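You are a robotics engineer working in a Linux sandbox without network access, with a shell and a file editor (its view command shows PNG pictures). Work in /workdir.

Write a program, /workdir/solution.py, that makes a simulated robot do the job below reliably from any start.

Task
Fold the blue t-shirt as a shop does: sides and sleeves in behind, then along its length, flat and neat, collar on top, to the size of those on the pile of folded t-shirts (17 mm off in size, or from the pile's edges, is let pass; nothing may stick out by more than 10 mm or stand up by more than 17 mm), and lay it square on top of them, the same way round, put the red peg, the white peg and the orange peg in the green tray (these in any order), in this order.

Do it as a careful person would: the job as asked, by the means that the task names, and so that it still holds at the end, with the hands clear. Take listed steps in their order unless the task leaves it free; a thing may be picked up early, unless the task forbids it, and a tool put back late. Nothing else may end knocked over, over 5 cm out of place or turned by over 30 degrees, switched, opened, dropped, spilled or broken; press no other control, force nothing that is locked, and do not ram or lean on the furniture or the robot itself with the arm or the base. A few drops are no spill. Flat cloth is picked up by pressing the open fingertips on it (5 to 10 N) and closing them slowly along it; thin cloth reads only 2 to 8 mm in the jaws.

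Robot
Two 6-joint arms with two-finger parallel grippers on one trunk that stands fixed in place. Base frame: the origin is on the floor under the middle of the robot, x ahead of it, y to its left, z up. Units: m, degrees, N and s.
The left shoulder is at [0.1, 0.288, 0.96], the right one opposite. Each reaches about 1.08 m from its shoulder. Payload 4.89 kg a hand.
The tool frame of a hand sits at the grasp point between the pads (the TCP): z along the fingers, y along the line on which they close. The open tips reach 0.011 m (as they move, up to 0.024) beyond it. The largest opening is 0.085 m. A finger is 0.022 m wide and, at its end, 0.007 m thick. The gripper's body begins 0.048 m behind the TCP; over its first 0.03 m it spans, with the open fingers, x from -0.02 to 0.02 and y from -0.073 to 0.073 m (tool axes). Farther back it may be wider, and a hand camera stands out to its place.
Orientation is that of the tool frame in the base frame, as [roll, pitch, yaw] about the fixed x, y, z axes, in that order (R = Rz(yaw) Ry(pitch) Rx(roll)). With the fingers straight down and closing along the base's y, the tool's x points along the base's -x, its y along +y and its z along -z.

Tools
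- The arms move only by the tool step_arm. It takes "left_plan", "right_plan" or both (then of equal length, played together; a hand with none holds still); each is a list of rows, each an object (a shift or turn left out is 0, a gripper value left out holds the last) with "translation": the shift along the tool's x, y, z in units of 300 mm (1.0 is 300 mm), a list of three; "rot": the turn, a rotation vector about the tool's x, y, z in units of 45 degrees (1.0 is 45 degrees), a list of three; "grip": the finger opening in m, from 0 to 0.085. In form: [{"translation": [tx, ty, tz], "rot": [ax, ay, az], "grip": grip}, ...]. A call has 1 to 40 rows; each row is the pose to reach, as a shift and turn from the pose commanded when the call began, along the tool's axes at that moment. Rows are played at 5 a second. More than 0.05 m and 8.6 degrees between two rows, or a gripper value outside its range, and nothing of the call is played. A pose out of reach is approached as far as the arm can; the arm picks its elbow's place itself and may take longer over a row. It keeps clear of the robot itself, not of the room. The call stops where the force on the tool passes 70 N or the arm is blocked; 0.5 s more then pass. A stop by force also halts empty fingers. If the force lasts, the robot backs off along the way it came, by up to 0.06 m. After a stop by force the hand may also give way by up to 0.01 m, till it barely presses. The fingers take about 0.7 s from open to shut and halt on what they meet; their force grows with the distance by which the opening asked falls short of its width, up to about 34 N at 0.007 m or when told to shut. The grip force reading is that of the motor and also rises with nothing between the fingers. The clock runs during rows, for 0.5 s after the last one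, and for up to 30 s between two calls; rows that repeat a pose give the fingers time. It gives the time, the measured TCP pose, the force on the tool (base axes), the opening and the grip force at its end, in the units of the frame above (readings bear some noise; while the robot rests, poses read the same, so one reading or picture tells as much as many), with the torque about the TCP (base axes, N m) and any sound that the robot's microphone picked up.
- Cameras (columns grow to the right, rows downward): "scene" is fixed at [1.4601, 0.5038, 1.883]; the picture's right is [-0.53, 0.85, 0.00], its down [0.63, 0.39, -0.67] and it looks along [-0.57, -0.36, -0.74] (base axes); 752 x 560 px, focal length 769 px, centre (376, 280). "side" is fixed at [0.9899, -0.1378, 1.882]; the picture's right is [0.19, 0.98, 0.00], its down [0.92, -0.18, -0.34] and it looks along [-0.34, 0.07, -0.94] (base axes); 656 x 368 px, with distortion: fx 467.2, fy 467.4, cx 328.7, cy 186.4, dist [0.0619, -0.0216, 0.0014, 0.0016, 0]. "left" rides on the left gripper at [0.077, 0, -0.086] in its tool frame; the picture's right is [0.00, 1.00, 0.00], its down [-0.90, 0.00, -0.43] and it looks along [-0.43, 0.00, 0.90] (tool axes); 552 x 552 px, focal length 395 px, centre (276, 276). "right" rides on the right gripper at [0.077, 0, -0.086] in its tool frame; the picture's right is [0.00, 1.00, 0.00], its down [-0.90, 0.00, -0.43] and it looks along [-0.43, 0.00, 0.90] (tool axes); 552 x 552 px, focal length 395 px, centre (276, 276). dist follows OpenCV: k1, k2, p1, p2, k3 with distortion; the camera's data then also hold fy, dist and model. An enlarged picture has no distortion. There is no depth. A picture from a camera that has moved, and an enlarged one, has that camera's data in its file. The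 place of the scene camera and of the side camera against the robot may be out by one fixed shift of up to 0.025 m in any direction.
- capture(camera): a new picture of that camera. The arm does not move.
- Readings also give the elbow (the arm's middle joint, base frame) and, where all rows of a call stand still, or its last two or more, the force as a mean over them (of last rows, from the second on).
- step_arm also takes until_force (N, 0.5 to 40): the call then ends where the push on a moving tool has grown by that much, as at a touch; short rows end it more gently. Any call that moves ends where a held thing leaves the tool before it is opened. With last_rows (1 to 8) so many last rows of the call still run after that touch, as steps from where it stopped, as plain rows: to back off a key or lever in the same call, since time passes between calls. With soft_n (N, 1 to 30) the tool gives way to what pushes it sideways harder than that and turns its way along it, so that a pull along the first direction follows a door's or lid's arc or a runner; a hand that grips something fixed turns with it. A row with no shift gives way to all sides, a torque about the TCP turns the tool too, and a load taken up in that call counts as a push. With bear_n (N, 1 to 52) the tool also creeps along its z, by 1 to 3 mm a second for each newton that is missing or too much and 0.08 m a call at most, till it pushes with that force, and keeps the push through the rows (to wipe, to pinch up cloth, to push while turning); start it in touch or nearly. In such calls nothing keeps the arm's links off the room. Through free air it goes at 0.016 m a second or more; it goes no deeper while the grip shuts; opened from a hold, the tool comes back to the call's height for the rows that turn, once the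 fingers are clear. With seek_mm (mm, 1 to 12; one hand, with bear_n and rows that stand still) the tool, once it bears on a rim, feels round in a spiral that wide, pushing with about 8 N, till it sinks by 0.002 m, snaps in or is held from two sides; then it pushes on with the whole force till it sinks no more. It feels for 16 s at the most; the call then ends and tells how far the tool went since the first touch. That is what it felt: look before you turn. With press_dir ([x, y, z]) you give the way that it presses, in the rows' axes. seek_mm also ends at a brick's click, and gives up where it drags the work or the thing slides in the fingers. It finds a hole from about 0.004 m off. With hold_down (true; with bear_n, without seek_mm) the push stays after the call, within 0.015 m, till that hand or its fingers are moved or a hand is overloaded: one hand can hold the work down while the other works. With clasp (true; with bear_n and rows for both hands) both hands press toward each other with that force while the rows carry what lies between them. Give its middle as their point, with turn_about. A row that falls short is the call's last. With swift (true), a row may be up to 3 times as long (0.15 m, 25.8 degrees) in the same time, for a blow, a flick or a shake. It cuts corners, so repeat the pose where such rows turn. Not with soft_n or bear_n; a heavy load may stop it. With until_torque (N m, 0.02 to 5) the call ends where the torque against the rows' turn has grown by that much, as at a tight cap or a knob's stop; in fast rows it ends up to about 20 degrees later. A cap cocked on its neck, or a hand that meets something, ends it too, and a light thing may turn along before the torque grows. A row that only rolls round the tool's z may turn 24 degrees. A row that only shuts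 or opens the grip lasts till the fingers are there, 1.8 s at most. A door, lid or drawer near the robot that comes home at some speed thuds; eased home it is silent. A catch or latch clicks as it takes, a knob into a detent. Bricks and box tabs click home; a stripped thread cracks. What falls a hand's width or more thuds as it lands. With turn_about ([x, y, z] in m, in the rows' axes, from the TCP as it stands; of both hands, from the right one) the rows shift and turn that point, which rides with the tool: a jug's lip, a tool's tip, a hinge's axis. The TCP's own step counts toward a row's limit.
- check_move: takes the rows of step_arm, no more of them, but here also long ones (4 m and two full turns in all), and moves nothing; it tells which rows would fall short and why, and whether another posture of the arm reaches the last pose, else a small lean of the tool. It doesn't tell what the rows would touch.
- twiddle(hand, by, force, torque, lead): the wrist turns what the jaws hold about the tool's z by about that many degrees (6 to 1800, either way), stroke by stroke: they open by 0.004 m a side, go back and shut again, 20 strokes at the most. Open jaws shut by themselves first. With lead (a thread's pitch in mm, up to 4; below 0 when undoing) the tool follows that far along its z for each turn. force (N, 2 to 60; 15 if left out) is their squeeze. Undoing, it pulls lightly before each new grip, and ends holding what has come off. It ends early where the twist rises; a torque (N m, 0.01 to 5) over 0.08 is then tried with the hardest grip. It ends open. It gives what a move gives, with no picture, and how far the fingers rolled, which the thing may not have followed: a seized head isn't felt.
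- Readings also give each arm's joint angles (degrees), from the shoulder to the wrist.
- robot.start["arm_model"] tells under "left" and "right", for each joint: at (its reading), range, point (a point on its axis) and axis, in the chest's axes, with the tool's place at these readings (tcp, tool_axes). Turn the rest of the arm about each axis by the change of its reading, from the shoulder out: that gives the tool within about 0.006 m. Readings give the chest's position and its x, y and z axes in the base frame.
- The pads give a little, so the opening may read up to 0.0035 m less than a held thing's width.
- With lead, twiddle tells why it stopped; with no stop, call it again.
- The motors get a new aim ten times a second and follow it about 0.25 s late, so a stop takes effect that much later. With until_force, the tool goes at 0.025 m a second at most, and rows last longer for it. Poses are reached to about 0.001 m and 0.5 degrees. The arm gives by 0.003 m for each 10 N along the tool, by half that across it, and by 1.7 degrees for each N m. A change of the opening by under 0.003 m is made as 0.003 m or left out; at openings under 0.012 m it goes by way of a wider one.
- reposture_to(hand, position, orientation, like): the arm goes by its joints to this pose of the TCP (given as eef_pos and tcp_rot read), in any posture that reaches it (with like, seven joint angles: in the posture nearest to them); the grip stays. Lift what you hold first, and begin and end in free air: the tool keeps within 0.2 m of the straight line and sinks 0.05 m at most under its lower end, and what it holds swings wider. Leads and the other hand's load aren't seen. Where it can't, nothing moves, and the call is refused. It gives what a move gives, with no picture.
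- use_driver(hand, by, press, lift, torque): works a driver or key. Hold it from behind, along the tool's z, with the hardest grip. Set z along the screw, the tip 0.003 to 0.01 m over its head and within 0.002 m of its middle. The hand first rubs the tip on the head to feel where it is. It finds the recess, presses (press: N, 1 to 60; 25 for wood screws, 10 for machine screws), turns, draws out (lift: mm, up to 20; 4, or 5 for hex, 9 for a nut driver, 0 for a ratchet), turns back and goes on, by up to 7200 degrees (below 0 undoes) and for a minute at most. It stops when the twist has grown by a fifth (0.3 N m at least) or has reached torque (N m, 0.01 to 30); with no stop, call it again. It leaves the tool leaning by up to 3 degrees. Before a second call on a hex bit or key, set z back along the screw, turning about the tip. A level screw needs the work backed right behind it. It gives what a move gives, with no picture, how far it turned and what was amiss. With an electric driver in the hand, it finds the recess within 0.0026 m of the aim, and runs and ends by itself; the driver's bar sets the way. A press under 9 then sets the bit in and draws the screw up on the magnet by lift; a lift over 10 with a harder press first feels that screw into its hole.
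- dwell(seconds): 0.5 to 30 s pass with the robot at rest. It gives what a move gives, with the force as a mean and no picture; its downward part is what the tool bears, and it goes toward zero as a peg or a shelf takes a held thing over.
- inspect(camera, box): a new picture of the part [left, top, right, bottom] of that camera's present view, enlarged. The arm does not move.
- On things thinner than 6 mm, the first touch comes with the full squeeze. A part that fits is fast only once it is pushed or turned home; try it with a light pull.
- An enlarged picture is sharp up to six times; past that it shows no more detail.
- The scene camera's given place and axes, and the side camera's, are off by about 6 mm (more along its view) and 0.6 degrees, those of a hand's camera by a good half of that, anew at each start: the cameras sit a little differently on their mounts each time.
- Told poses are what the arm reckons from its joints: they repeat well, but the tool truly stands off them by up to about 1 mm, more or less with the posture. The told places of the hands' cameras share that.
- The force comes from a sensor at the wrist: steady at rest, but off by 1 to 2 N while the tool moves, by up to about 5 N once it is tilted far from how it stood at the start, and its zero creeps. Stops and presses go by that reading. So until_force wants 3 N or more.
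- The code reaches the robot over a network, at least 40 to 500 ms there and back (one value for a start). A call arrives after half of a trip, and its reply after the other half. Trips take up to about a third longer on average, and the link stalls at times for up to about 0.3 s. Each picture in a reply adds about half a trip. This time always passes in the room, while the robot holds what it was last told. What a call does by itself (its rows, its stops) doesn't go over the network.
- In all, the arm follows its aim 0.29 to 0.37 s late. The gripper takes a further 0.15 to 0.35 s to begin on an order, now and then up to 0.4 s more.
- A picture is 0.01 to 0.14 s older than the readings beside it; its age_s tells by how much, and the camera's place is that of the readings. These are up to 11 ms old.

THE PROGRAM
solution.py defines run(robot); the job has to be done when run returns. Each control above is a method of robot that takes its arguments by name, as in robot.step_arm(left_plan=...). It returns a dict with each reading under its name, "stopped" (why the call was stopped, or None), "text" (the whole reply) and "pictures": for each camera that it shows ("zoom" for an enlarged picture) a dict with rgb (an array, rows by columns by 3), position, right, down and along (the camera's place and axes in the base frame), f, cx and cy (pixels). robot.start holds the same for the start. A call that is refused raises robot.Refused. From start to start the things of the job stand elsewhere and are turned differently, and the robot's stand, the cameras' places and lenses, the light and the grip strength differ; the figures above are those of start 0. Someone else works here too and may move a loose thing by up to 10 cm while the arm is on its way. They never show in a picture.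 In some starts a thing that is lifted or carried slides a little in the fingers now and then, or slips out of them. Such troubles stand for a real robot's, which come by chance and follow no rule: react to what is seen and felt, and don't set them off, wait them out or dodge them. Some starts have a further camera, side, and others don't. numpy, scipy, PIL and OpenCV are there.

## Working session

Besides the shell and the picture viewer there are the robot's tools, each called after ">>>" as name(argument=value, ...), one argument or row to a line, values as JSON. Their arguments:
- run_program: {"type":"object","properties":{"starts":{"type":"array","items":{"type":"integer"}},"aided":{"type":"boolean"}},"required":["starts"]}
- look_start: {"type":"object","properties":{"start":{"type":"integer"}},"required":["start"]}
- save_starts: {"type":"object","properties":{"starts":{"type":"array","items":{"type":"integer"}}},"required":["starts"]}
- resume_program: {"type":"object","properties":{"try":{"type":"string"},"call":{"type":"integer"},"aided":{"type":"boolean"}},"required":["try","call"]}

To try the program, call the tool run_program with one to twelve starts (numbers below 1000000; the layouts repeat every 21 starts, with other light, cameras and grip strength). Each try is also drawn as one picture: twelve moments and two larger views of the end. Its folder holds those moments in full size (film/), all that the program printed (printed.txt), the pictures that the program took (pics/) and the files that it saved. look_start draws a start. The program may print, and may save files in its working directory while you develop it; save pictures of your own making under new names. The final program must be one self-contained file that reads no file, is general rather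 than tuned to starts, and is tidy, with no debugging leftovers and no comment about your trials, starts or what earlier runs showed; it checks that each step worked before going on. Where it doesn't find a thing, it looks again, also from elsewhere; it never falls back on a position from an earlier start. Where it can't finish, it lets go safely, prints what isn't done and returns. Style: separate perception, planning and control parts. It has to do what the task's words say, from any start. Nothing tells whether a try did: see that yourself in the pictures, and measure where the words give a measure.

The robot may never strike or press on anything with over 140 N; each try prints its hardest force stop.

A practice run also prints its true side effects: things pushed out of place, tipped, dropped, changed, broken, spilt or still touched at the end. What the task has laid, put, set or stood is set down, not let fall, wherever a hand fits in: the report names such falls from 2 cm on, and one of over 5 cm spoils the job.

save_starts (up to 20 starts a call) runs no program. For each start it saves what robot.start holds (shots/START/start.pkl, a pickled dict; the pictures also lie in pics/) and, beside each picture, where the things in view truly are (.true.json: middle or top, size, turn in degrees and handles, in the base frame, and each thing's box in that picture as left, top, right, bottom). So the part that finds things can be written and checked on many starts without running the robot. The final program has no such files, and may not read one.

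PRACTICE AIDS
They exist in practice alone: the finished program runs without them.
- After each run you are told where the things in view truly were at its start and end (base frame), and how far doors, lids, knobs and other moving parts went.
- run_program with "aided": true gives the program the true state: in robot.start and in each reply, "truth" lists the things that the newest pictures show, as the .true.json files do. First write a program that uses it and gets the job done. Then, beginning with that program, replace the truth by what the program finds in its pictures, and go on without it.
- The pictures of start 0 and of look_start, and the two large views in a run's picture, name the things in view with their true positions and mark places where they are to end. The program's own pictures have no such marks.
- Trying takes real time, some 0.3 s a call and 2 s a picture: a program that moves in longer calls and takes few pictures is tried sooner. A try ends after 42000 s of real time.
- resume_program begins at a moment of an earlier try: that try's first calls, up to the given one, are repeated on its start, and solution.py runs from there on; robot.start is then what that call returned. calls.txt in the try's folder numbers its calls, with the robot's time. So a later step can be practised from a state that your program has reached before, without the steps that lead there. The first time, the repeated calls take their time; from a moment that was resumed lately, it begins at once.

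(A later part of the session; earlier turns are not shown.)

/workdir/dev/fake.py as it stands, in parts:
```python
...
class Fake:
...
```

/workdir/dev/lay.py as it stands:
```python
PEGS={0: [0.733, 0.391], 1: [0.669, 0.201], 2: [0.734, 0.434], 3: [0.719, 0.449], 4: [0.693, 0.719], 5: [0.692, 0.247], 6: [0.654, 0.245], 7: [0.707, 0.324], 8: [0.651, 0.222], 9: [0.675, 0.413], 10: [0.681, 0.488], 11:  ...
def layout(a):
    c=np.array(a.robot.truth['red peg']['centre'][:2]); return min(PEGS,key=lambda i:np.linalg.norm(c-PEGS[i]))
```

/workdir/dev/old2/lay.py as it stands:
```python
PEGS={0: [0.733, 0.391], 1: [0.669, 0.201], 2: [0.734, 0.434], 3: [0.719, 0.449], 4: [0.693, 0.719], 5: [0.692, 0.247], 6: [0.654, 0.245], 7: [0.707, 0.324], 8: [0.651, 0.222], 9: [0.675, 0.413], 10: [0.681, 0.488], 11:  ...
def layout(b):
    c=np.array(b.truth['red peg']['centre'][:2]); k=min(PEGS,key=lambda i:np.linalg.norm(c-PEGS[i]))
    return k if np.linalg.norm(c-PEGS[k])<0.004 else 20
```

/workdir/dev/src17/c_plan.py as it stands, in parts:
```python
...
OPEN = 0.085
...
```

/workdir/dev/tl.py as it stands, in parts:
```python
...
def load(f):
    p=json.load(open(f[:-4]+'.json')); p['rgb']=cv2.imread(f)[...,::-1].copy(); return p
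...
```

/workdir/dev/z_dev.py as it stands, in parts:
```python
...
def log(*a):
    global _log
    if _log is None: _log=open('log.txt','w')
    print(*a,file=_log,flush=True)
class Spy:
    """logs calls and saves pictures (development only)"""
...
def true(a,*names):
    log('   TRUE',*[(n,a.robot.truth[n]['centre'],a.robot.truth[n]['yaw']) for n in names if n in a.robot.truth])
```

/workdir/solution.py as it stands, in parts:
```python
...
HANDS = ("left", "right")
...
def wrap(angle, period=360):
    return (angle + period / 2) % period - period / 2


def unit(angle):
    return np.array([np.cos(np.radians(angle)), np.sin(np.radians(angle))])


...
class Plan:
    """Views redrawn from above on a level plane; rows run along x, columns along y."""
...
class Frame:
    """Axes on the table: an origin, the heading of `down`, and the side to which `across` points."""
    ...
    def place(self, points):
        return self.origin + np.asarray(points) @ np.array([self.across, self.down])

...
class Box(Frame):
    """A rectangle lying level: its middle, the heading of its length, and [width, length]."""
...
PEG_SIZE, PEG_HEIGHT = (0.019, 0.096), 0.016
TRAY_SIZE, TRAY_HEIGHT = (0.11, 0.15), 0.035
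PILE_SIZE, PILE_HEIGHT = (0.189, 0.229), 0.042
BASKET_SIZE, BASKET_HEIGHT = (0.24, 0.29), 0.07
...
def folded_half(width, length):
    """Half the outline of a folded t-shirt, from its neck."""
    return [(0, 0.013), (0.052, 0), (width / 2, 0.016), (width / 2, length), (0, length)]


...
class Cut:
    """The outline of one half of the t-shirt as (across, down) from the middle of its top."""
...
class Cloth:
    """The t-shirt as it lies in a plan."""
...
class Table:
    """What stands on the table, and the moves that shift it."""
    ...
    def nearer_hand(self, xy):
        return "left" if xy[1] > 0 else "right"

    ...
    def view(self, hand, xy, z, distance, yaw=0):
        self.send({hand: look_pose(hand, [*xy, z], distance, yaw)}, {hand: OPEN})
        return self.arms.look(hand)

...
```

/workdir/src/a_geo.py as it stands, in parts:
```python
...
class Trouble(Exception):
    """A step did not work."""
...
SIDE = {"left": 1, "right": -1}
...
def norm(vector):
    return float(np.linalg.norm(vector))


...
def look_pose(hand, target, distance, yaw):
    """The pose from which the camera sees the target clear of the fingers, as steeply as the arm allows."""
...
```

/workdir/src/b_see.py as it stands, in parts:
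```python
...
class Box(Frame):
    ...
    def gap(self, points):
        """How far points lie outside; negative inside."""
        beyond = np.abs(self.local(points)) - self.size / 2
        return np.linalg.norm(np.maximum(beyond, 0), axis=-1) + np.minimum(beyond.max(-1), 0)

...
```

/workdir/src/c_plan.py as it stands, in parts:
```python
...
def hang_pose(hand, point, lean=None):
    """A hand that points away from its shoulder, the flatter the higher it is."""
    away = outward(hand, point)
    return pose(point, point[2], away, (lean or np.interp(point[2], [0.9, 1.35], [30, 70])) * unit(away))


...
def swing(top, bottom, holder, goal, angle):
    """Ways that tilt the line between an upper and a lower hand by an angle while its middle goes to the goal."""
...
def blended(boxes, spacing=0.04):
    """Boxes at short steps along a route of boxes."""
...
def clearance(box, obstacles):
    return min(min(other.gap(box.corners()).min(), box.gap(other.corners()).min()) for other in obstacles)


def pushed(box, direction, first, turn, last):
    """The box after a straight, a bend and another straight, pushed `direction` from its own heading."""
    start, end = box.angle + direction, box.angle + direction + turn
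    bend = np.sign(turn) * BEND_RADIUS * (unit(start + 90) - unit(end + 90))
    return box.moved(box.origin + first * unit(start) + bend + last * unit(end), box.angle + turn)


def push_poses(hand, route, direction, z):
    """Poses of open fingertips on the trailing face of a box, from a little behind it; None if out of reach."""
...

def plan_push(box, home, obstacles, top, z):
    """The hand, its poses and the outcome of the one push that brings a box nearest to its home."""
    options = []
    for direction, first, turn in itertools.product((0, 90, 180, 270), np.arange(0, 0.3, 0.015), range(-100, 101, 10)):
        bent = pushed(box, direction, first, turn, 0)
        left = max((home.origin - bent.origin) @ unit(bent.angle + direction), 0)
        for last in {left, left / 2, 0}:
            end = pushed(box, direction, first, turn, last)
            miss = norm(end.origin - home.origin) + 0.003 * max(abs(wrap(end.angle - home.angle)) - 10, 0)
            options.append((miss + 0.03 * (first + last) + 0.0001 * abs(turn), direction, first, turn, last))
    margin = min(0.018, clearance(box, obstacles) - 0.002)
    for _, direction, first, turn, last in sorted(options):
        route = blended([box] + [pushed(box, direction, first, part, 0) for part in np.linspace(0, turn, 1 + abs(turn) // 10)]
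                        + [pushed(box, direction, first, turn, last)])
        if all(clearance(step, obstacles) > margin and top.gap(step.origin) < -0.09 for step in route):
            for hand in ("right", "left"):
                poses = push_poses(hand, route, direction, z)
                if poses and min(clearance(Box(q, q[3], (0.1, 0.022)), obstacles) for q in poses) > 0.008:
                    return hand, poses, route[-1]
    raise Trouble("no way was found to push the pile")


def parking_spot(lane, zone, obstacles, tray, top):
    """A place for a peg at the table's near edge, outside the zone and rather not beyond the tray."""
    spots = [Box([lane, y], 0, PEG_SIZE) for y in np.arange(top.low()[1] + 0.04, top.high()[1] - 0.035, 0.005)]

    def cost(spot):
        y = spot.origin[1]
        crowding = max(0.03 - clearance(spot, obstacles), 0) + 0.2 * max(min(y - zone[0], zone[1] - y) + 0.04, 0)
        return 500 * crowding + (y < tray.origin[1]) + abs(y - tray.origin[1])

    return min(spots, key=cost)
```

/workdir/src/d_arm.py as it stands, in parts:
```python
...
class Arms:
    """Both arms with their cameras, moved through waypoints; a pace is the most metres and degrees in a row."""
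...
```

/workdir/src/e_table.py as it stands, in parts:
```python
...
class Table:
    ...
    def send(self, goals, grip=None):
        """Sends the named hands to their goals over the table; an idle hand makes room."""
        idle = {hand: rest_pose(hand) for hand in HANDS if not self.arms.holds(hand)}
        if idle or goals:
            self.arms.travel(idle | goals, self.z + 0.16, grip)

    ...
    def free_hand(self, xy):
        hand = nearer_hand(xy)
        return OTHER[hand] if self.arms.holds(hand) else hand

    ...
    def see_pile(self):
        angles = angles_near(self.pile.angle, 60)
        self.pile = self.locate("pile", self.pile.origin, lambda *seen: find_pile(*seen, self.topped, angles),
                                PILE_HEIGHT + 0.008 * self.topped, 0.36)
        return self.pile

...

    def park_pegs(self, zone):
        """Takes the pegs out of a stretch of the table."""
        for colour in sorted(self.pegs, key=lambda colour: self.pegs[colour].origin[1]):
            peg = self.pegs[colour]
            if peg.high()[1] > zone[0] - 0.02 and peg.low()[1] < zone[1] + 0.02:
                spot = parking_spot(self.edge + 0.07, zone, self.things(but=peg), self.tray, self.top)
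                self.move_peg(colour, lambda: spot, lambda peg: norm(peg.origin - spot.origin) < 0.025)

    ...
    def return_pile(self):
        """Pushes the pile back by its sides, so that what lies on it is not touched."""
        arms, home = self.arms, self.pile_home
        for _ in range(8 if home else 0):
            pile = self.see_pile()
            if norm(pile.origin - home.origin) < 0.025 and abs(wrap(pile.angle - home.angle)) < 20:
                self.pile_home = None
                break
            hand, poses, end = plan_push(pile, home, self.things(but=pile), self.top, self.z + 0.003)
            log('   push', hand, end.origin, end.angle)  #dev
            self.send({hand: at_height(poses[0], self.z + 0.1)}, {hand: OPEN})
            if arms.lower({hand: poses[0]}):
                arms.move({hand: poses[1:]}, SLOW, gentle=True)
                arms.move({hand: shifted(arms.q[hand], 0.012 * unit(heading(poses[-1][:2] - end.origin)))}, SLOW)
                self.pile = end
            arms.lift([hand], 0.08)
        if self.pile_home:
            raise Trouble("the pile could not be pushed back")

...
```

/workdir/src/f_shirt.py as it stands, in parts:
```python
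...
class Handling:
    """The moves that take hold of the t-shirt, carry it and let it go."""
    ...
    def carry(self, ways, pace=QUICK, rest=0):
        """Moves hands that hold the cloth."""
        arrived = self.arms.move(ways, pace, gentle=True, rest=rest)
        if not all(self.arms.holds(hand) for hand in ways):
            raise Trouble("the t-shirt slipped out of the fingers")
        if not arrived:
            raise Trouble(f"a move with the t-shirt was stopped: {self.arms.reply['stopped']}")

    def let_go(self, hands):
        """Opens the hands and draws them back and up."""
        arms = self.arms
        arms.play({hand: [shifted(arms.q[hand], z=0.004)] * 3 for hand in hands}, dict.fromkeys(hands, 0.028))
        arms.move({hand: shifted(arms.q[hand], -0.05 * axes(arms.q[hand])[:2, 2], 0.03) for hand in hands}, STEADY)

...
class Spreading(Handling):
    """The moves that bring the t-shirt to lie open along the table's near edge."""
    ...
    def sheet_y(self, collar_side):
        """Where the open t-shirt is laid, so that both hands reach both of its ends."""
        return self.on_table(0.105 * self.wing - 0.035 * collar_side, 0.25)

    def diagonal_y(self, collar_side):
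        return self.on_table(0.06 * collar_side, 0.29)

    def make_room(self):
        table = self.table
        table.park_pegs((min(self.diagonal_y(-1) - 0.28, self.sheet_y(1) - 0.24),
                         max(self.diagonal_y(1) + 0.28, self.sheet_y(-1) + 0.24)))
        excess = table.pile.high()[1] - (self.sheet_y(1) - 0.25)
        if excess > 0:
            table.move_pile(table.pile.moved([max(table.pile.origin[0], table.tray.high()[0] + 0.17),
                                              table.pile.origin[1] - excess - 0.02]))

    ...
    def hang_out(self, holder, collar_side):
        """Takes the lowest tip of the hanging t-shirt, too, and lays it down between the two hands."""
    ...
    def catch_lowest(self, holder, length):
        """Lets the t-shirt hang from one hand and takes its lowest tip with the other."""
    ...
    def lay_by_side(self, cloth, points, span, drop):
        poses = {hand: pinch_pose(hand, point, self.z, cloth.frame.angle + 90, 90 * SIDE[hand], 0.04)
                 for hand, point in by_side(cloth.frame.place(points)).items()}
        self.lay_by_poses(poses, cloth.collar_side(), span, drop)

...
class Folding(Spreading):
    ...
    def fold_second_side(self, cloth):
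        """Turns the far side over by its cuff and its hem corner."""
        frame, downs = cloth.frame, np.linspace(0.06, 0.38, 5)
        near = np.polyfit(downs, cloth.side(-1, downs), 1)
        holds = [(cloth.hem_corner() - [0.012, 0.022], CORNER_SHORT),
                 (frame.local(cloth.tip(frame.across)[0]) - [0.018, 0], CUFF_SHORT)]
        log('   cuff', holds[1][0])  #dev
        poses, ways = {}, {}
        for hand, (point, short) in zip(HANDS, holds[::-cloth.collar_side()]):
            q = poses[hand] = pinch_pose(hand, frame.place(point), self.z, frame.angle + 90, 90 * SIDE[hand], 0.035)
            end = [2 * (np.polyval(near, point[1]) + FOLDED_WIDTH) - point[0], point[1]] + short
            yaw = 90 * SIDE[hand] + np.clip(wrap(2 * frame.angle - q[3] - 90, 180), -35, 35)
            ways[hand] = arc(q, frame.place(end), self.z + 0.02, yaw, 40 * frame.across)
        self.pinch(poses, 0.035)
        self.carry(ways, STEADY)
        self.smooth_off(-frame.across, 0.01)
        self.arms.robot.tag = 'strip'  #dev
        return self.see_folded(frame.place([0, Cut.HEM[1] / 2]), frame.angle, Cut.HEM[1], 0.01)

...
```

```bash
cd /workdir && cat > dev/fake3.py <<'E'
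"""dry run of the whole chain with ideal perception: fake3.py "[layouts]" collar_side"""
exec(open('/workdir/dev/fake.py').read())
import glob,traceback,time
CS=int(sys.argv[2]) if len(sys.argv)>2 else 1
def truth(n): return json.load(open(glob.glob(f'/workdir/runs/01[45]_start{n}')[0]+'/all.json'))
ST={}
def fake_table(T):
    def init(s,arms):
        s.arms,s.z=arms,0.74; tx,ty=T['peg dish']['top'][:2]
        s.pile_home=s.basket_home=None; s.topped=False
        s.top=Box([tx+0.25,ty+0.3875],90,[0.7,1.325]); s.edge=tx-0.1
        yaw=lambda n:T[n].get('yaw',T[n].get('yaw_deg',0))
        s.tray=Box([tx,ty],90,TRAY_SIZE)
        s.pegs={c:Box(T[c+' peg']['centre'],yaw(c+' peg'),PEG_SIZE) for c in PEG_PLACES}
        s.basket=Box(T['wicker basket']['centre'],wrap(yaw('wicker basket'),180),BASKET_SIZE)
        s.pile=Box(T['folded red t-shirt']['centre'],(yaw('folded red t-shirt')+270)%360,PILE_SIZE)
        print('  pile',s.pile.origin,s.pile.angle,'basket',s.basket.origin,s.basket.angle,'tray',tx,ty); ST.update(k=0,t=s)
    Table.__init__=init
    def locate(s,name,xy,finder,height,distance=0.42,hand=None):
        s.view(hand or s.free_hand(xy),xy,s.z+height,distance)
        return s.pile if 'pile' in name else s.basket if 'basket' in name else s.tray if name=='tray' else s.pegs[name.split()[0]]
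    Table.locate=locate
def drawn(xy,poly,z=0.745,half=0.45):
    plan=Plan([],xy,z,half); plan.seen[:]=True; plan.rgb[:]=(160,120,70)
    cv2.fillPoly(plan.rgb,[np.round((np.array(poly)-plan.corner)/plan.step)[:,::-1].astype('i4')],(40,90,200)); return Cloth(plan,True)
def full(half): return [np.array(p) for p in half]+[np.array(p)*[-1,1] for p in half[::-1]]
def see(s,height=0.004,distance=0.58,hand=None):
    xy=s.xy; s.table.view(hand or nearer_hand(xy),xy,s.z+height,distance); t=s.arms.robot.tag; e=s.edge
    if t=='state': ST['k']+=1; t=['basket','d2','down','up'][min(ST['k'],4)-1]
    if t=='basket': return drawn(xy,xy+np.array([[.1,.1],[.1,-.1],[-.1,-.1],[-.1,.1]]))
    if t=='d2':
        best=None
        for side in (1,-1):
            for ang in range(0,360):
                f=Frame((0,0),ang,side); a,b=f.place(Cut.CUFF_TOP*[-1,1]),f.place(Cut.HEM)
                if abs(a[0]-b[0])<0.01 and f.place(Cut.CUFF_TOP)[0]>a[0] and (a[1]-b[1])*CS>0: best=Frame(np.array([e+0.065,xy[1]])-(a+b)/2,ang,side)
        return drawn(xy,best.place([Cut.CUFF_TOP*[-1,1],Cut.SHOULDER*[-1,1],Cut.COLLAR*[-1,1]]+Cut.HALF[:7]+[(0,0.3)]))
    F=lambda x:Frame([e+x,s.sheet_y(CS)+0.21*CS],-90*CS,CS)
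    if t in('up','down'):
        c=drawn(xy,F(0.18).place(Cut.HALF+[(-0.14,0.42),(-0.14,0.045),Cut.COLLAR*[-1,1]])); c.shows_print=lambda:t=='up'; return c
    if t=='one': return drawn(xy,F(0.125).place(Cut.HALF+[(-0.092,0.42),(-0.092,0.02),Cut.COLLAR*[-1,1]]))
    if t=='strip': return drawn(xy,F(0.125).place(full(folded_half(0.184,0.42))))
    ang=s.table.pile.angle if s.table.topped else -90*CS if t=='back' else 90
    return drawn(xy,Frame(np.array(xy)-0.111*unit(ang),ang).place(full(folded_half(0.184,0.222))))
Handling.see=see
G['lowest_point']=lambda v:(np.r_[ST['t'].edge+0.14,0.0,0.87],np.array([0.01,0.02]))
G['snap']=lambda *a:None
G['true']=lambda *a:None
_log0=G['log']
def lg(*a):
    if any(k in str(a[0]) for k in('pinch off','stage','push','TROUBLE','NOT')): print(*a)
    _log0(*a)
G['log']=lg
_T=G['Trouble'].__init__
def ti(s,*a):
    print('   at',[f.name for f in traceback.extract_stack()[-6:-1]]); _T(s,*a)
G['Trouble'].__init__=ti
def capture(s,camera):
    s.n+=1; return {'pictures':{camera:s.r.start['pictures'][camera]}}
Spy.capture=capture
_step=Fake.step_arm
def step(s,**kw):
    st=_step(s,**kw)
    for h in HANDS:
        if h+'_plan' in kw and kw[h+'_plan'][-1].get('grip')==0.012: st[h+'_gripper_width']=0.015
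    return st
Fake.step_arm=step
_pp=G['parking_spot']
def pp(*a):
    r=_pp(*a); print('   park',r.origin,end=''); return r
G['parking_spot']=pp
for n in eval(sys.argv[1]):
    print('layout',n); T=truth(n); fake_table(T); f=Fake(0); G['layout']=lambda a:n; G['_log']=None; t0=time.time()
    try: G['run'](f)
    except Exception: traceback.print_exc(limit=-3)
    print('  clock',round(f.state['clock']),'calls',f.n,'cpu',round(time.time()-t0))
E
cat > build.sh <<'E'
#!/bin/bash
# build.sh [dev/xN.py ...]
cd /workdir; cat src/*.py dev/z_dev.py "$@" > solution.py; python -m py_compile solution.py
E
./build.sh && (python dev/fake3.py "range(0,10)" 1 > tmp/f1.txt 2>&1 & python dev/fake3.py "range(10,20)" 1 > tmp/f2.txt 2>&1; wait; cat tmp/f1.txt tmp/f2.txt | cut -c1-200 | head -150)
```

```text
layout 0
  pile [ 1.025 -0.428] 163.0 basket [0.955 0.284] -7.0 tray 0.73 -0.54
   park [ 0.7   -0.425]   park [ 0.7   -0.375]   park [0.7  0.42]   pinch off left -10 [0.967 0.052] 0
   pinch off left 5 [0.979 0.162] 0
   push right [ 1.019 -0.43 ] 200.0
   push right [ 1.07  -0.421] 180.0
   push right [ 1.07  -0.421] 180.0
   push right [ 1.07  -0.421] 180.0
   push right [ 1.07  -0.421] 180.0
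   push right [ 1.07  -0.421] 180.0
   push right [ 1.07  -0.421] 180.0
   push right [ 1.07  -0.421] 180.0
   at ['<module>', 'run', 'return_pile']
Not done: putting the pile back; the pile could not be pushed back.
NOT DONE putting the pile back the pile could not be pushed back
  clock 496 calls 284 cpu 11
layout 1
  pile [ 0.936 -0.622] 196.0 basket [0.913 0.08 ] 17.0 tray 0.68 -0.74
   park [ 0.65  -0.625]   park [ 0.65  -0.575]   park [ 0.65  -0.525]   pinch off left 5 [ 0.929 -0.048] 0
   push right [ 0.935 -0.622] 190.0
  clock 431 calls 235 cpu 8
layout 2
  pile [ 0.968 -0.473] 164.0 basket [0.957 0.373] -17.0 tray 0.73 -0.44
   park [0.7   0.525]   park [ 0.7   -0.555]   park [0.7  0.42]   pinch off left -10 [0.967 0.052] 0
   pinch off left 5 [0.979 0.162] 0
   push right [ 0.95  -0.473] 180.0
  clock 463 calls 260 cpu 9
layout 3
  pile [ 0.985 -0.409] 210.0 basket [0.969 0.366] -7.0 tray 0.73 -0.44
   park [0.7   0.505]   park [0.7   0.555]   pinch off left -10 [0.967 0.052] 0
   pinch off left 5 [0.979 0.162] 0
   push right [ 0.982 -0.41 ] 200.0
  clock 445 calls 251 cpu 6
layout 4
  pile [ 0.955 -0.068] 197.0 basket [0.906 0.586] -3.0 tray 0.68 -0.19
   park [0.65  0.495]   push left [ 0.951 -0.069] 200.0
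  clock 391 calls 208 cpu 6
layout 5
  pile [ 0.931 -0.603] 167.0 basket [0.873 0.061] -1.0 tray 0.68 -0.69
   park [ 0.65  -0.575]   park [ 0.65  -0.525]   park [ 0.65  -0.475]   pinch off left 5 [ 0.929 -0.048] 0
   push right [ 0.93  -0.603] 180.0
  clock 440 calls 240 cpu 7
layout 6
  pile [ 1.007 -0.692] 159.0 basket [0.91  0.114] 13.0 tray 0.68 -0.69
   park [ 0.65  -0.575]   park [ 0.65  -0.525]   park [ 0.65  -0.475]   pinch off left 5 [ 0.929 -0.048] 0
   push right [ 1.008 -0.692] 190.0
   push right [ 1.06  -0.692] 170.0
   push right [ 1.06  -0.692] 170.0
   push right [ 1.06  -0.692] 170.0
   push right [ 1.06  -0.692] 170.0
   push right [ 1.06  -0.692] 170.0
   push right [ 1.06  -0.692] 170.0
   push right [ 1.06  -0.692] 170.0
   at ['<module>', 'run', 'return_pile']
Not done: putting the pile back; the pile could not be pushed back.
NOT DONE putting the pile back the pile could not be pushed back
  clock 498 calls 276 cpu 10
layout 7
  pile [ 0.952 -0.602] 185.0 basket [0.954 0.146] 11.0 tray 0.73 -0.64
   park [ 0.7   -0.525]   park [ 0.7   -0.475]   park [ 0.7   -0.425]   pinch off left -10 [0.967 0.052] 0
   pinch off left 30 [ 0.979 -0.048] 0
   push right [ 0.952 -0.602] 190.0
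  clock 443 calls 243 cpu 6
layout 8
  pile [ 0.916 -0.686] 151.0 basket [0.905 0.124] -5.0 tray 0.68 -0.69
   park [ 0.65  -0.575]   park [ 0.65  -0.525]   park [ 0.65  -0.475]   pinch off left 5 [ 0.929 -0.048] 0
   push right [ 0.915 -0.686] 180.0
   push right [ 0.966 -0.695] 160.0
   push right [ 0.966 -0.695] 160.0
   push right [ 0.966 -0.695] 160.0
   push right [ 0.966 -0.695] 160.0
   push right [ 0.966 -0.695] 160.0
   push right [ 0.966 -0.695] 160.0
   push right [ 0.966 -0.695] 160.0
   at ['<module>', 'run', 'return_pile']
Not done: putting the pile back; the pile could not be pushed back.
NOT DONE putting the pile back the pile could not be pushed back
  clock 494 calls 276 cpu 11
layout 9
  pile [ 0.924 -0.414] 159.0 basket [0.905 0.292] -7.0 tray 0.68 -0.49
   park [ 0.65  -0.375]   park [0.65  0.505]   park [0.65 0.42]   push right [ 0.921 -0.413] 170.0
  clock 448 calls 252 cpu 8
layout 10
  pile [ 0.925 -0.288] 167.0 basket [0.905 0.444] 2.0 tray 0.68 -0.39
   park [0.65 0.58]   park [ 0.65  -0.505]   push right [ 0.93 -0.32] 180.0
   push right [ 0.933 -0.289] 170.0
  clock 436 calls 244 cpu 11
layout 11
  pile [ 0.97 -0.19] 208.0 basket [0.95  0.531] -8.0 tray 0.73 -0.24
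   park [0.7   0.445]   pinch off left 5 [0.979 0.177] 0
   push right [ 0.97 -0.19] 210.0
  clock 382 calls 203 cpu 9
layout 12
  pile [ 0.888 -0.616] 181.0 basket [0.897 0.05 ] -2.0 tray 0.68 -0.74
   park [ 0.65  -0.625]   park [ 0.65  -0.575]   park [ 0.65  -0.525]   pinch off left 5 [ 0.929 -0.048] 0
   push right [ 0.885 -0.616] 180.0
  clock 439 calls 240 cpu 8
layout 13
  pile [ 0.896 -0.762] 187.0 basket [0.902 0.019] -4.0 tray 0.68 -0.79
   park [ 0.65  -0.675]   park [ 0.65  -0.625]   park [ 0.65  -0.575]   pinch off left -10 [ 0.917 -0.038] 0
   pinch off left 5 [ 0.929 -0.048] 0
   push right [ 0.9   -0.762] 180.0
  clock 445 calls 240 cpu 7
layout 14
  pile [ 0.961 -0.758] 185.0 basket [0.911 0.083] 0.0 tray 0.68 -0.74
   park [ 0.65  -0.625]   park [ 0.65  -0.575]   park [ 0.65  -0.525]   pinch off left 5 [ 0.929 -0.048] 0
   push right [ 0.959 -0.758] 190.0
  clock 435 calls 235 cpu 9
layout 15
  pile [ 0.909 -0.699] 164.0 basket [0.897 0.087] -4.0 tray 0.68 -0.69
   park [ 0.65  -0.575]   park [ 0.65  -0.525]   park [ 0.65  -0.475]   pinch off left 5 [ 0.929 -0.048] 0
   push right [ 0.915 -0.699] 180.0
  clock 434 calls 235 cpu 6
layout 16
  pile [ 0.909 -0.734] 213.0 basket [ 0.899 -0.008] 14.0 tray 0.68 -0.79
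   park [ 0.65  -0.675]   park [ 0.65  -0.625]   park [ 0.65  -0.575]   pinch off left -10 [ 0.917 -0.038] 0
   pinch off left 5 [ 0.929 -0.048] 0
   push right [ 0.925 -0.731] 190.0
   push right [ 0.931 -0.757] 200.0
   push right [ 0.931 -0.757] 200.0
   push right [ 0.931 -0.757] 200.0
   push right [ 0.931 -0.757] 200.0
   push right [ 0.931 -0.757] 200.0
   push right [ 0.931 -0.757] 200.0
   push right [ 0.931 -0.757] 200.0
   at ['<module>', 'run', 'return_pile']
Not done: putting the pile back; the pile could not be pushed back.
NOT DONE putting the pile back the pile could not be pushed back
  clock 504 calls 276 cpu 11
layout 17
  pile [ 1.001 -0.532] 177.0 basket [0.899 0.337] 9.0 tray 0.68 -0.49
   park [ 0.65  -0.375]   park [0.65 0.46]   park [0.65 0.51]   push right [ 0.995 -0.533] 190.0
  clock 447 calls 252 cpu 10
layout 18
  pile [ 0.917 -0.43 ] 205.0 basket [0.877 0.425] -9.0 tray 0.68 -0.39
   park [0.65 0.5 ]   park [0.65 0.55]   push right [ 0.919 -0.429] 200.0
  clock 446 calls 252 cpu 9
layout 19
  pile [ 0.936 -0.699] 153.0 basket [0.905 0.044] 5.0 tray 0.68 -0.79
   park [ 0.65  -0.675]   park [ 0.65  -0.625]   park [ 0.65  -0.575]   pinch off left -10 [ 0.917 -0.038] 0
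   pinch off left 5 [ 0.929 -0.048] 0
   push right [ 0.93  -0.699] 180.0
   push right [ 0.956 -0.701] 170.0
  clock 447 calls 241 cpu 7
```

```bash
cd /workdir && python - <<'E'
p='src/c_plan.py'; s=open(p).read()
a=s.index('def plan_push'); b=s.index('    margin = min(0.018')
s=s[:a]+'''def plan_push(box, home, obstacles, top, z):
    """The hand, its poses and the outcome of the push that brings a box home, or to where one push outward does."""
    def run_in(start, direction, first, turn):
        bent = pushed(start, direction, first, turn, 0)
        return max((home.origin - bent.origin) @ unit(bent.angle + direction), 0)

    def miss(end):
        return norm(end.origin - home.origin) + 0.004 * max(abs(wrap(end.angle - home.angle)) - 12, 0)

    def miss_after_next(end):
        turn = wrap(home.angle - end.angle)
        turn -= np.clip(turn, -8, 8)
        after = pushed(end, 180, 0, turn, run_in(end, 180, 0, turn))
        return 0.012 + miss(after) + 0.15 * norm(after.origin - end.origin)

    options = []
    for direction, first, turn in itertools.product((0, 90, 180, 270), np.arange(0, 0.3, 0.015), range(-100, 101, 10)):
        for last in np.unique(run_in(box, direction, first, turn) * np.array([0, 0.5, 1])):
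            end = pushed(box, direction, first, turn, last)
            cost = min(miss(end), miss_after_next(end)) + 0.03 * (first + last) + 0.0001 * abs(turn)
            if norm(end.origin - box.origin) > 0.01:
                options.append((cost, direction, first, turn, last))
'''+s[b:]
s=s.replace('def parking_spot(lane,','def parking_spot(peg, lane,').replace("+ (y < tray.origin[1]) + abs(y - tray.origin[1])","+ (y < tray.origin[1]) + abs(y - peg.origin[1]) + 0.3 * abs(y - tray.origin[1])")
open(p,'w').write(s)
p='src/e_table.py'; s=open(p).read()
s=s.replace("key=lambda colour: self.pegs[colour].origin[1]):","key=lambda colour: -self.pegs[colour].origin[1] * np.sign(self.top.origin[1] + 0.18)):")
s=s.replace("parking_spot(self.edge","parking_spot(peg, self.edge")
s=s.replace('''    def park_pegs(self, zone):
        """Takes the pegs out of a stretch of the table."""
        for colour in sorted(self.pegs, key=lambda colour: -self.pegs[colour].origin[1] * np.sign(self.top.origin[1] + 0.18)):''','''    def park_pegs(self, zone, side):
        """Takes the pegs out of a stretch of the table, beginning on that side."""
        for colour in sorted(self.pegs, key=lambda colour: -side * self.pegs[colour].origin[1]):''')
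s=s.replace('''        for _ in range(8 if home else 0):
            pile = self.see_pile()
            if norm(pile.origin - home.origin) < 0.025 and abs(wrap(pile.angle - home.angle)) < 20:''','''        for slack in np.linspace(1, 1.35, 8) if home else ():
            pile = self.see_pile()
            if norm(pile.origin - home.origin) < 0.027 * slack and abs(wrap(pile.angle - home.angle)) < 19 * slack:''')
open(p,'w').write(s)
p='src/f_shirt.py'; s=open(p).read()
s=s.replace("self.sheet_y(-1) + 0.24)))","self.sheet_y(-1) + 0.24)), self.wing)").replace("0.105 * self.wing - 0.035 * collar_side","0.09 * self.wing - 0.02 * collar_side")
open(p,'w').write(s)
E
./build.sh && (python dev/fake3.py "range(0,10)" 1 > tmp/f1.txt 2>&1 & python dev/fake3.py "range(10,20)" 1 > tmp/f2.txt 2>&1; wait; cat tmp/f1.txt tmp/f2.txt | tr -d '\n' | sed 's/layout/\nL/g; s/basket[^t]*tray[ 0-9.-]*//g; s/  */ /g; s/pinch off/PO/g' | cut -c1-330)
```

```text
L 0 pile [ 1.025 -0.428] 163.0 park [0.7 0.445] park [ 0.7 -0.38] PO left -10 [0.967 0.052] 0 PO left 5 [0.979 0.162] 0 push right [ 0.982 -0.436] 190.0 push right [ 1.034 -0.436] 170.0 clock 447 calls 249 cpu 8
L 1 pile [ 0.936 -0.622] 196.0 park [ 0.65 -0.39] park [ 0.65 -0.44] park [ 0.65 -0.49] push right [ 0.935 -0.622] 190.0 clock 430 calls 235 cpu 7
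L 2 pile [ 0.968 -0.473] 164.0 park [0.7 0.525] park [ 0.7 -0.555] PO left -10 [0.967 0.052] 0 PO left 5 [0.979 0.162] 0 push right [ 0.95 -0.473] 180.0 clock 439 calls 243 cpu 6
L 3 pile [ 0.985 -0.409] 210.0 park [0.7 0.505] PO left -10 [0.967 0.052] 0 PO left 5 [0.979 0.162] 0 push right [ 0.982 -0.41 ] 200.0 clock 433 calls 242 cpu 7
L 4 pile [ 0.955 -0.068] 197.0 park [0.65 0.495] push left [ 0.951 -0.069] 200.0 clock 391 calls 208 cpu 7
L 5 pile [ 0.931 -0.603] 167.0 park [ 0.65 -0.39] park [ 0.65 -0.44] park [ 0.65 -0.49] push right [ 0.93 -0.603] 180.0 clock 439 calls 240 cpu 11
L 6 pile [ 1.007 -0.692] 159.0 park [ 0.65 -0.39] park [ 0.65 -0.44] park [ 0.65 -0.49] push right [ 0.945 -0.692] 180.0 push right [ 1.006 -0.695] 170.0 clock 447 calls 241 cpu 11
L 7 pile [ 0.952 -0.602] 185.0 park [ 0.7 -0.39] park [ 0.7 -0.44] park [ 0.7 -0.49] PO left -10 [0.967 0.052] 0 PO left 25 [ 0.979 -0.018] 0 push right [ 0.952 -0.602] 190.0 clock 442 calls 243 cpu 8
L 8 pile [ 0.916 -0.686] 151.0 park [ 0.65 -0.39] park [ 0.65 -0.44] park [ 0.65 -0.49] push right [ 0.87 -0.686] 180.0 push right [ 0.87 -0.701] 180.0 push right [ 0.87 -0.716] 180.0 push right [ 0.87 -0.731] 180.0 push right [ 0.87 -0.746] 180.0 push right [ 0.87 -0.761] 180.0 push right [ 0.87 -0.776] 180.0 push right [ 0.87 
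L 9 pile [ 0.924 -0.414] 159.0 park [0.65 0.41] park [0.65 0.46] park [0.65 0.51] push right [ 0.921 -0.413] 170.0 clock 463 calls 261 cpu 7
L 10 pile [ 0.925 -0.288] 167.0 park [0.65 0.39] park [0.65 0.58] push right [ 0.883 -0.294] 190.0 push right [ 0.88 -0.279] 190.0 push right [ 0.883 -0.294] 190.0 push right [ 0.88 -0.279] 190.0 push right [ 0.883 -0.294] 190.0 push right [ 0.88 -0.279] 190.0 push right [ 0.883 -0.294] 190.0 push right [ 0.88 -0.279] 190.0 at [
L 11 pile [ 0.97 -0.19] 208.0 park [0.7 0.465] PO left 5 [0.979 0.177] 0 push right [ 0.97 -0.19] 210.0 clock 371 calls 195 cpu 9
L 12 pile [ 0.888 -0.616] 181.0 park [ 0.65 -0.39] park [ 0.65 -0.44] park [ 0.65 -0.49] push right [ 0.885 -0.616] 180.0 clock 437 calls 240 cpu 7
L 13 pile [ 0.896 -0.762] 187.0 park [ 0.65 -0.39] park [ 0.65 -0.44] park [ 0.65 -0.49] PO left -10 [ 0.917 -0.038] 0 push right [ 0.9 -0.762] 180.0 clock 443 calls 240 cpu 7
L 14 pile [ 0.961 -0.758] 185.0 park [ 0.65 -0.39] park [ 0.65 -0.44] park [ 0.65 -0.49] push right [ 0.959 -0.758] 190.0 clock 434 calls 235 cpu 10
L 15 pile [ 0.909 -0.699] 164.0 park [ 0.65 -0.39] park [ 0.65 -0.44] park [ 0.65 -0.49] push right [ 0.885 -0.699] 180.0 clock 433 calls 235 cpu 11
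L 16 pile [ 0.909 -0.734] 213.0 park [ 0.65 -0.39] park [ 0.65 -0.44] park [ 0.65 -0.49] PO left -10 [ 0.917 -0.038] 0 push right [ 0.87 -0.734] 180.0 push right [ 0.87 -0.749] 180.0 push right [ 0.87 -0.764] 180.0 push right [ 0.87 -0.779] 180.0 push right [ 0.87 -0.794] 180.0 push right [ 0.87 -0.809] 180.0 push right [ 0.87 -
L 17 pile [ 1.001 -0.532] 177.0 park [0.65 0.46] park [0.65 0.51] push right [ 0.995 -0.533] 190.0 clock 451 calls 252 cpu 10
L 18 pile [ 0.917 -0.43 ] 205.0 park [0.65 0.5 ] park [0.65 0.55] push right [ 0.919 -0.429] 200.0 clock 446 calls 252 cpu 8
L 19 pile [ 0.936 -0.699] 153.0 park [ 0.65 -0.39] park [ 0.65 -0.44] park [ 0.65 -0.49] PO left -10 [ 0.917 -0.038] 0 push right [ 0.885 -0.699] 180.0 push right [ 0.885 -0.714] 180.0 push right [ 0.885 -0.729] 180.0 push right [ 0.885 -0.744] 180.0 push right [ 0.885 -0.759] 180.0 push right [ 0.885 -0.774] 180.0 push right [ 
```

```bash
cd /workdir && (python dev/fake3.py "[0,4,7,11]" -1 > tmp/f1.txt 2>&1 & python dev/fake3.py "[9,13,10,2]" -1 > tmp/f2.txt 2>&1; wait; cat tmp/f1.txt tmp/f2.txt | tr -d '\n' | sed 's/layout/\nL/g; s/basket[^t]*tray[ 0-9.-]*//g; s/  */ /g; s/pinch off/PO/g; s/park[^]]*\]//g' | cut -c1-430)
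```

```text
L 0 pile [ 1.025 -0.428] 163.0   PO right 40 [0.967 0.074] 0 REACH 59 right 7 [ 0.916 0.01 0.915 -160.771 32.281 1.842] REACH 70 right 4 [ 0.915 0.052 0.939 -159.484 34.76 1.643] PO right -25 [0.979 0.018] 0 push right [ 0.982 -0.436] 190.0 push right [ 1.034 -0.436] 170.0 clock 440 calls 249 cpu 7
L 4 pile [ 0.955 -0.068] 197.0  PO right 75 [0.917 0.189] 0 PO right -5 [0.929 0.043] 0 push left [ 0.951 -0.069] 200.0 clock 388 calls 208 cpu 7
L 7 pile [ 0.952 -0.602] 185.0    PO right 40 [0.967 0.074] 0 REACH 76 right 7 [ 0.916 0.01 0.915 -160.771 32.281 1.842] REACH 87 right 4 [ 0.92 0.033 0.922 -164.034 35.072 1.75 ] PO right -5 [ 0.979 -0.162] 0 push right [ 0.952 -0.602] 190.0 clock 437 calls 243 cpu 6
L 11 pile [ 0.97 -0.19] 208.0  at ['run', 'fold', 'spread', 'open_diagonal', 'pinch_pose']TROUBLE a part of the t-shirt lies out of reach PO right -25 [0.979 0.018] 0 push right [ 0.97 -0.19] 210.0 clock 336 calls 178 cpu 6
L 9 pile [ 0.924 -0.414] 159.0    PO right 25 [0.917 0.074] 0 push right [ 0.921 -0.413] 170.0 clock 457 calls 261 cpu 7
L 13 pile [ 0.896 -0.762] 187.0    push right [ 0.9 -0.762] 180.0 clock 435 calls 240 cpu 7
L 10 pile [ 0.925 -0.288] 167.0   PO right 25 [0.917 0.074] 0 push right [ 0.883 -0.294] 190.0 push right [ 0.88 -0.279] 190.0 push right [ 0.883 -0.294] 190.0 push right [ 0.88 -0.279] 190.0 push right [ 0.883 -0.294] 190.0 push right [ 0.88 -0.279] 190.0 push right [ 0.883 -0.294] 190.0 push right [ 0.88 -0.279] 190.0 at ['<module>', 'run', 'return_pile']Not done: putting the pile back; the pile could not be pushed back.NOT 
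L 2 pile [ 0.968 -0.473] 164.0   PO right 40 [0.967 0.074] 0 REACH 59 right 7 [ 0.916 0.01 0.915 -160.771 32.281 1.842] REACH 70 right 4 [ 0.915 0.052 0.939 -159.484 34.76 1.643] PO right -25 [0.979 0.018] 0 push right [ 0.95 -0.473] 180.0 clock 433 calls 243 cpu 7
```

```bash
cd /workdir && python - <<'E'
p='src/c_plan.py'; s=open(p).read()
a=s.index('def plan_push'); b=s.index('def parking_spot')
s=s[:a]+'''def feasible_push(box, push, obstacles, top, z):
    """A hand, its poses and the outcome of a push; None if something is in the way or no hand reaches."""
    direction, first, turn, _ = push
    bend = [pushed(box, direction, first, part, 0) for part in np.linspace(0, turn, 1 + int(abs(turn)) // 10)]
    route, margin = blended([box, *bend, pushed(box, *push)]), min(0.018, clearance(box, obstacles) - 0.002)
    if all(clearance(step, obstacles) > margin and top.gap(step.origin) < -0.09 for step in route):
        for hand in ("right", "left"):
            poses = push_poses(hand, route, direction, z)
            if poses and all(clearance(Box(q, q[3], (0.1, 0.022)), obstacles) > 0.008 for q in poses):
                return hand, poses, route[-1]
    return None


def plan_push(box, home, *room):
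    """The first of the one or two pushes that bring a box nearest to its home."""
    def run_in(start, direction, first, turn):
        bent = pushed(start, direction, first, turn, 0)
        return max((home.origin - bent.origin) @ unit(bent.angle + direction), 0)

    def miss(end):
        return norm(end.origin - home.origin) + 0.004 * max(abs(wrap(end.angle - home.angle)) - 12, 0)

    options = []
    for direction, first, turn in itertools.product((0, 90, 180, 270), np.arange(0, 0.3, 0.015), range(-100, 101, 10)):
        for last in np.unique(np.maximum(run_in(box, direction, first, turn) - np.array([0, 0.06, 1]), 0)):
            push = (direction, first, turn, last)
            end, effort = pushed(box, *push), 0.03 * (first + last) + 0.0001 * abs(turn)
            if norm(end.origin - box.origin) > 0.01 and miss(end) < 0.25:
                options.append((miss(end) + effort, [push]))
                rest = wrap(home.angle - end.angle)
                rest -= np.clip(rest, -10, 10)
                for way in {direction, 180}:
                    second = (way, 0, rest, run_in(end, way, 0, rest))
                    options.append((miss(pushed(end, *second)) + effort + 0.012 + 0.1 * second[3], [push, second]))
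    for _, pushes in sorted(options):
        if len(pushes) == 1 or feasible_push(pushed(box, *pushes[0]), pushes[1], *room):
            found = feasible_push(box, pushes[0], *room)
            if found:
                return found
    raise Trouble("no way was found to push the pile")


'''+s[b:]
open(p,'w').write(s)
p='src/f_shirt.py'; s=open(p).read()
s=s.replace("90 * SIDE[hand], 0.04)","70 * SIDE[hand], 0.04)").replace("90 * SIDE[hand], 0.035)","70 * SIDE[hand], 0.035)")
open(p,'w').write(s)
E
./build.sh && (python dev/fake3.py "range(0,10)" 1 > tmp/f1.txt 2>&1 & python dev/fake3.py "range(10,20)" 1 > tmp/f2.txt 2>&1; wait; cat tmp/f1.txt tmp/f2.txt | tr -d '\n' | sed 's/layout/\nL/g; s/basket[^t]*tray[ 0-9.-]*//g; s/  */ /g; s/pinch off[^]]*\] 0//g; s/park[^]]*\]//g' | cut -c1-230)
```

```text
L 0 pile [ 1.025 -0.428] 163.0     push right [ 0.982 -0.436] 190.0 push right [ 1.034 -0.436] 170.0 clock 447 calls 249 cpu 7
L 1 pile [ 0.936 -0.622] 196.0    push right [ 0.935 -0.622] 190.0 clock 430 calls 235 cpu 6
L 2 pile [ 0.968 -0.473] 164.0     push right [ 0.95 -0.473] 180.0 clock 439 calls 243 cpu 6
L 3 pile [ 0.985 -0.409] 210.0    push right [ 0.982 -0.41 ] 200.0 clock 433 calls 242 cpu 6
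L 4 pile [ 0.955 -0.068] 197.0  push left [ 0.951 -0.069] 200.0 clock 391 calls 208 cpu 7
L 5 pile [ 0.931 -0.603] 167.0    push right [ 0.93 -0.603] 180.0 clock 439 calls 240 cpu 7
L 6 pile [ 1.007 -0.692] 159.0    push right [ 0.949 -0.702] 190.0 push right [ 1.005 -0.703] 170.0 clock 446 calls 241 cpu 8
L 7 pile [ 0.952 -0.602] 185.0      push right [ 0.952 -0.602] 190.0 clock 442 calls 243 cpu 6
L 8 pile [ 0.916 -0.686] 151.0    push right [ 0.921 -0.624] 190.0 push right [ 0.914 -0.702] 160.0 clock 442 calls 241 cpu 7
L 9 pile [ 0.924 -0.414] 159.0    push right [ 0.921 -0.413] 170.0 clock 463 calls 261 cpu 6
L 10 pile [ 0.925 -0.288] 167.0   push right [ 0.898 -0.294] 190.0 push right [ 0.925 -0.292] 180.0 clock 434 calls 245 cpu 7
L 11 pile [ 0.97 -0.19] 208.0   push right [ 0.97 -0.19] 210.0 clock 371 calls 195 cpu 6
L 12 pile [ 0.888 -0.616] 181.0    push right [ 0.885 -0.616] 180.0 clock 437 calls 240 cpu 6
L 13 pile [ 0.896 -0.762] 187.0     push right [ 0.9 -0.762] 180.0 clock 443 calls 240 cpu 6
L 14 pile [ 0.961 -0.758] 185.0    push right [ 0.959 -0.758] 190.0 clock 434 calls 235 cpu 7
L 15 pile [ 0.909 -0.699] 164.0    push right [ 0.908 -0.638] 190.0 push right [ 0.907 -0.699] 170.0 clock 442 calls 241 cpu 7
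L 16 pile [ 0.909 -0.734] 213.0     push right [ 0.9 -0.674] 180.0 push right [ 0.912 -0.733] 200.0 clock 448 calls 241 cpu 7
L 17 pile [ 1.001 -0.532] 177.0   push right [ 0.995 -0.533] 190.0 clock 451 calls 252 cpu 7
L 18 pile [ 0.917 -0.43 ] 205.0   push right [ 0.919 -0.429] 200.0 clock 446 calls 252 cpu 8
L 19 pile [ 0.936 -0.699] 153.0     push right [ 0.9 -0.699] 180.0 push right [ 0.951 -0.708] 160.0 clock 446 calls 241 cpu 8
```

```bash
cd /workdir && cat > dev/x3.py <<'E'
ST={'k':0}
def drawn(xy,poly,z=0.745,half=0.45):
    plan=Plan([],xy,z,half); plan.seen[:]=True; plan.rgb[:]=(160,120,70)
    cv2.fillPoly(plan.rgb,[np.round((np.array(poly)-plan.corner)/plan.step)[:,::-1].astype('i4')],(40,90,200)); return Cloth(plan,True)
def full(half): return [np.array(p) for p in half]+[np.array(p)*[-1,1] for p in half[::-1]]
def see(s,height=0.004,distance=0.58,hand=None):
    xy=s.xy; s.table.send({hand or nearer_hand(xy):look_pose(hand or nearer_hand(xy),[*xy,s.z+height],distance,0)},dict.fromkeys([hand or nearer_hand(xy)],OPEN)); t=s.arms.robot.tag; e=s.edge
    CS=-1 if layout(s.arms) in (13,2,18) else 1; ST['e']=e
    if t=='state': ST['k']+=1; t=['basket','d2','up'][min(ST['k'],3)-1]
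    log('   FAKE',t)
    if t=='basket': return drawn(xy,xy+np.array([[.1,.1],[.1,-.1],[-.1,-.1],[-.1,.1]]))
    if t=='d2':
        for side in (1,-1):
            for ang in range(0,360):
                f=Frame((0,0),ang,side); a,b=f.place(Cut.CUFF_TOP*[-1,1]),f.place(Cut.HEM)
                if abs(a[0]-b[0])<0.01 and f.place(Cut.CUFF_TOP)[0]>a[0] and (a[1]-b[1])*CS>0: best=Frame(np.array([e+0.04,s.diagonal_y(CS)])-(a+b)/2,ang,side)
        return drawn(xy,best.place([Cut.CUFF_TOP*[-1,1],Cut.SHOULDER*[-1,1],Cut.COLLAR*[-1,1]]+Cut.HALF[:7]+[(0,0.3)]))
    F=lambda x:Frame([e+x,s.sheet_y(CS)+0.21*CS],-90*CS,CS)
    if t in('up','down'):
        c=drawn(xy,F(0.165).place(Cut.HALF+[(-0.14,0.42),(-0.14,0.045),Cut.COLLAR*[-1,1]])); c.shows_print=lambda:t=='up'; return c
    if t=='one': return drawn(xy,F(0.115).place(Cut.HALF+[(-0.092,0.42),(-0.092,0.02),Cut.COLLAR*[-1,1]]))
    if t=='strip': return drawn(xy,F(0.115).place(full(folded_half(0.184,0.42))))
    ang=s.table.pile.angle if s.table.topped else -90*CS if t=='back' else 90
    return drawn(xy,Frame(np.array(xy)-0.111*unit(ang),ang).place(full(folded_half(0.184,0.222))))
Handling.see=see
def lowest_point(v): return np.r_[ST['e']+0.14,0.0,0.87],np.array([0.01,0.02])*(1 if ST.setdefault('n',0)%2 else -1) if not ST.update(n=ST['n']+1) else 0
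def snap(*a): pass
_holds=Arms.holds
Arms.holds=lambda s,h:s.asked[h]==0 or _holds(s,h)
def take(s):
    arms,hand=s.arms,'left'; m=s.table.basket.origin
    s.table.send({hand:hang_pose(hand,np.r_[m-[0.04,0],s.z+0.48])},{hand:0})
    s.catch_lowest(hand,0.38)
    s.carry(swing(arms.q[hand][:3],arms.q["right"][:3],hand,[s.edge+0.17,-0.02,s.z+0.5],120))
    s.let_go([hand]); s.hang_out("right",1)
Spreading.take_from_basket=take
_st=Spreading.stretch
Spreading.stretch=lambda s,most:_st(s,0.05)
ROUNDS=5
def lowest_point(v):
    ST['n']=ST.get('n',0)+1
    return np.r_[ST['e']+0.14,0.0,0.87],np.array([0.01,0.02])*(1 if ST['n']%2 else -1)
_sp=Table.see_pile
def see_pile(s):
    t,s.topped=s.topped,False; p=_sp(s); s.topped=t; true(s.arms,'folded red t-shirt','folded white t-shirt'); return p
Table.see_pile=see_pile
_lay=layout
def layout(a):
    if 'L' not in ST: ST['L']=_lay(a)
    return ST['L']
_mr=Spreading.make_room
def mr(s): log('layout',layout(s.arms)); _mr(s)
Spreading.make_room=mr
E
./build.sh dev/lay.py dev/x3.py
```

```text
(no output)
```

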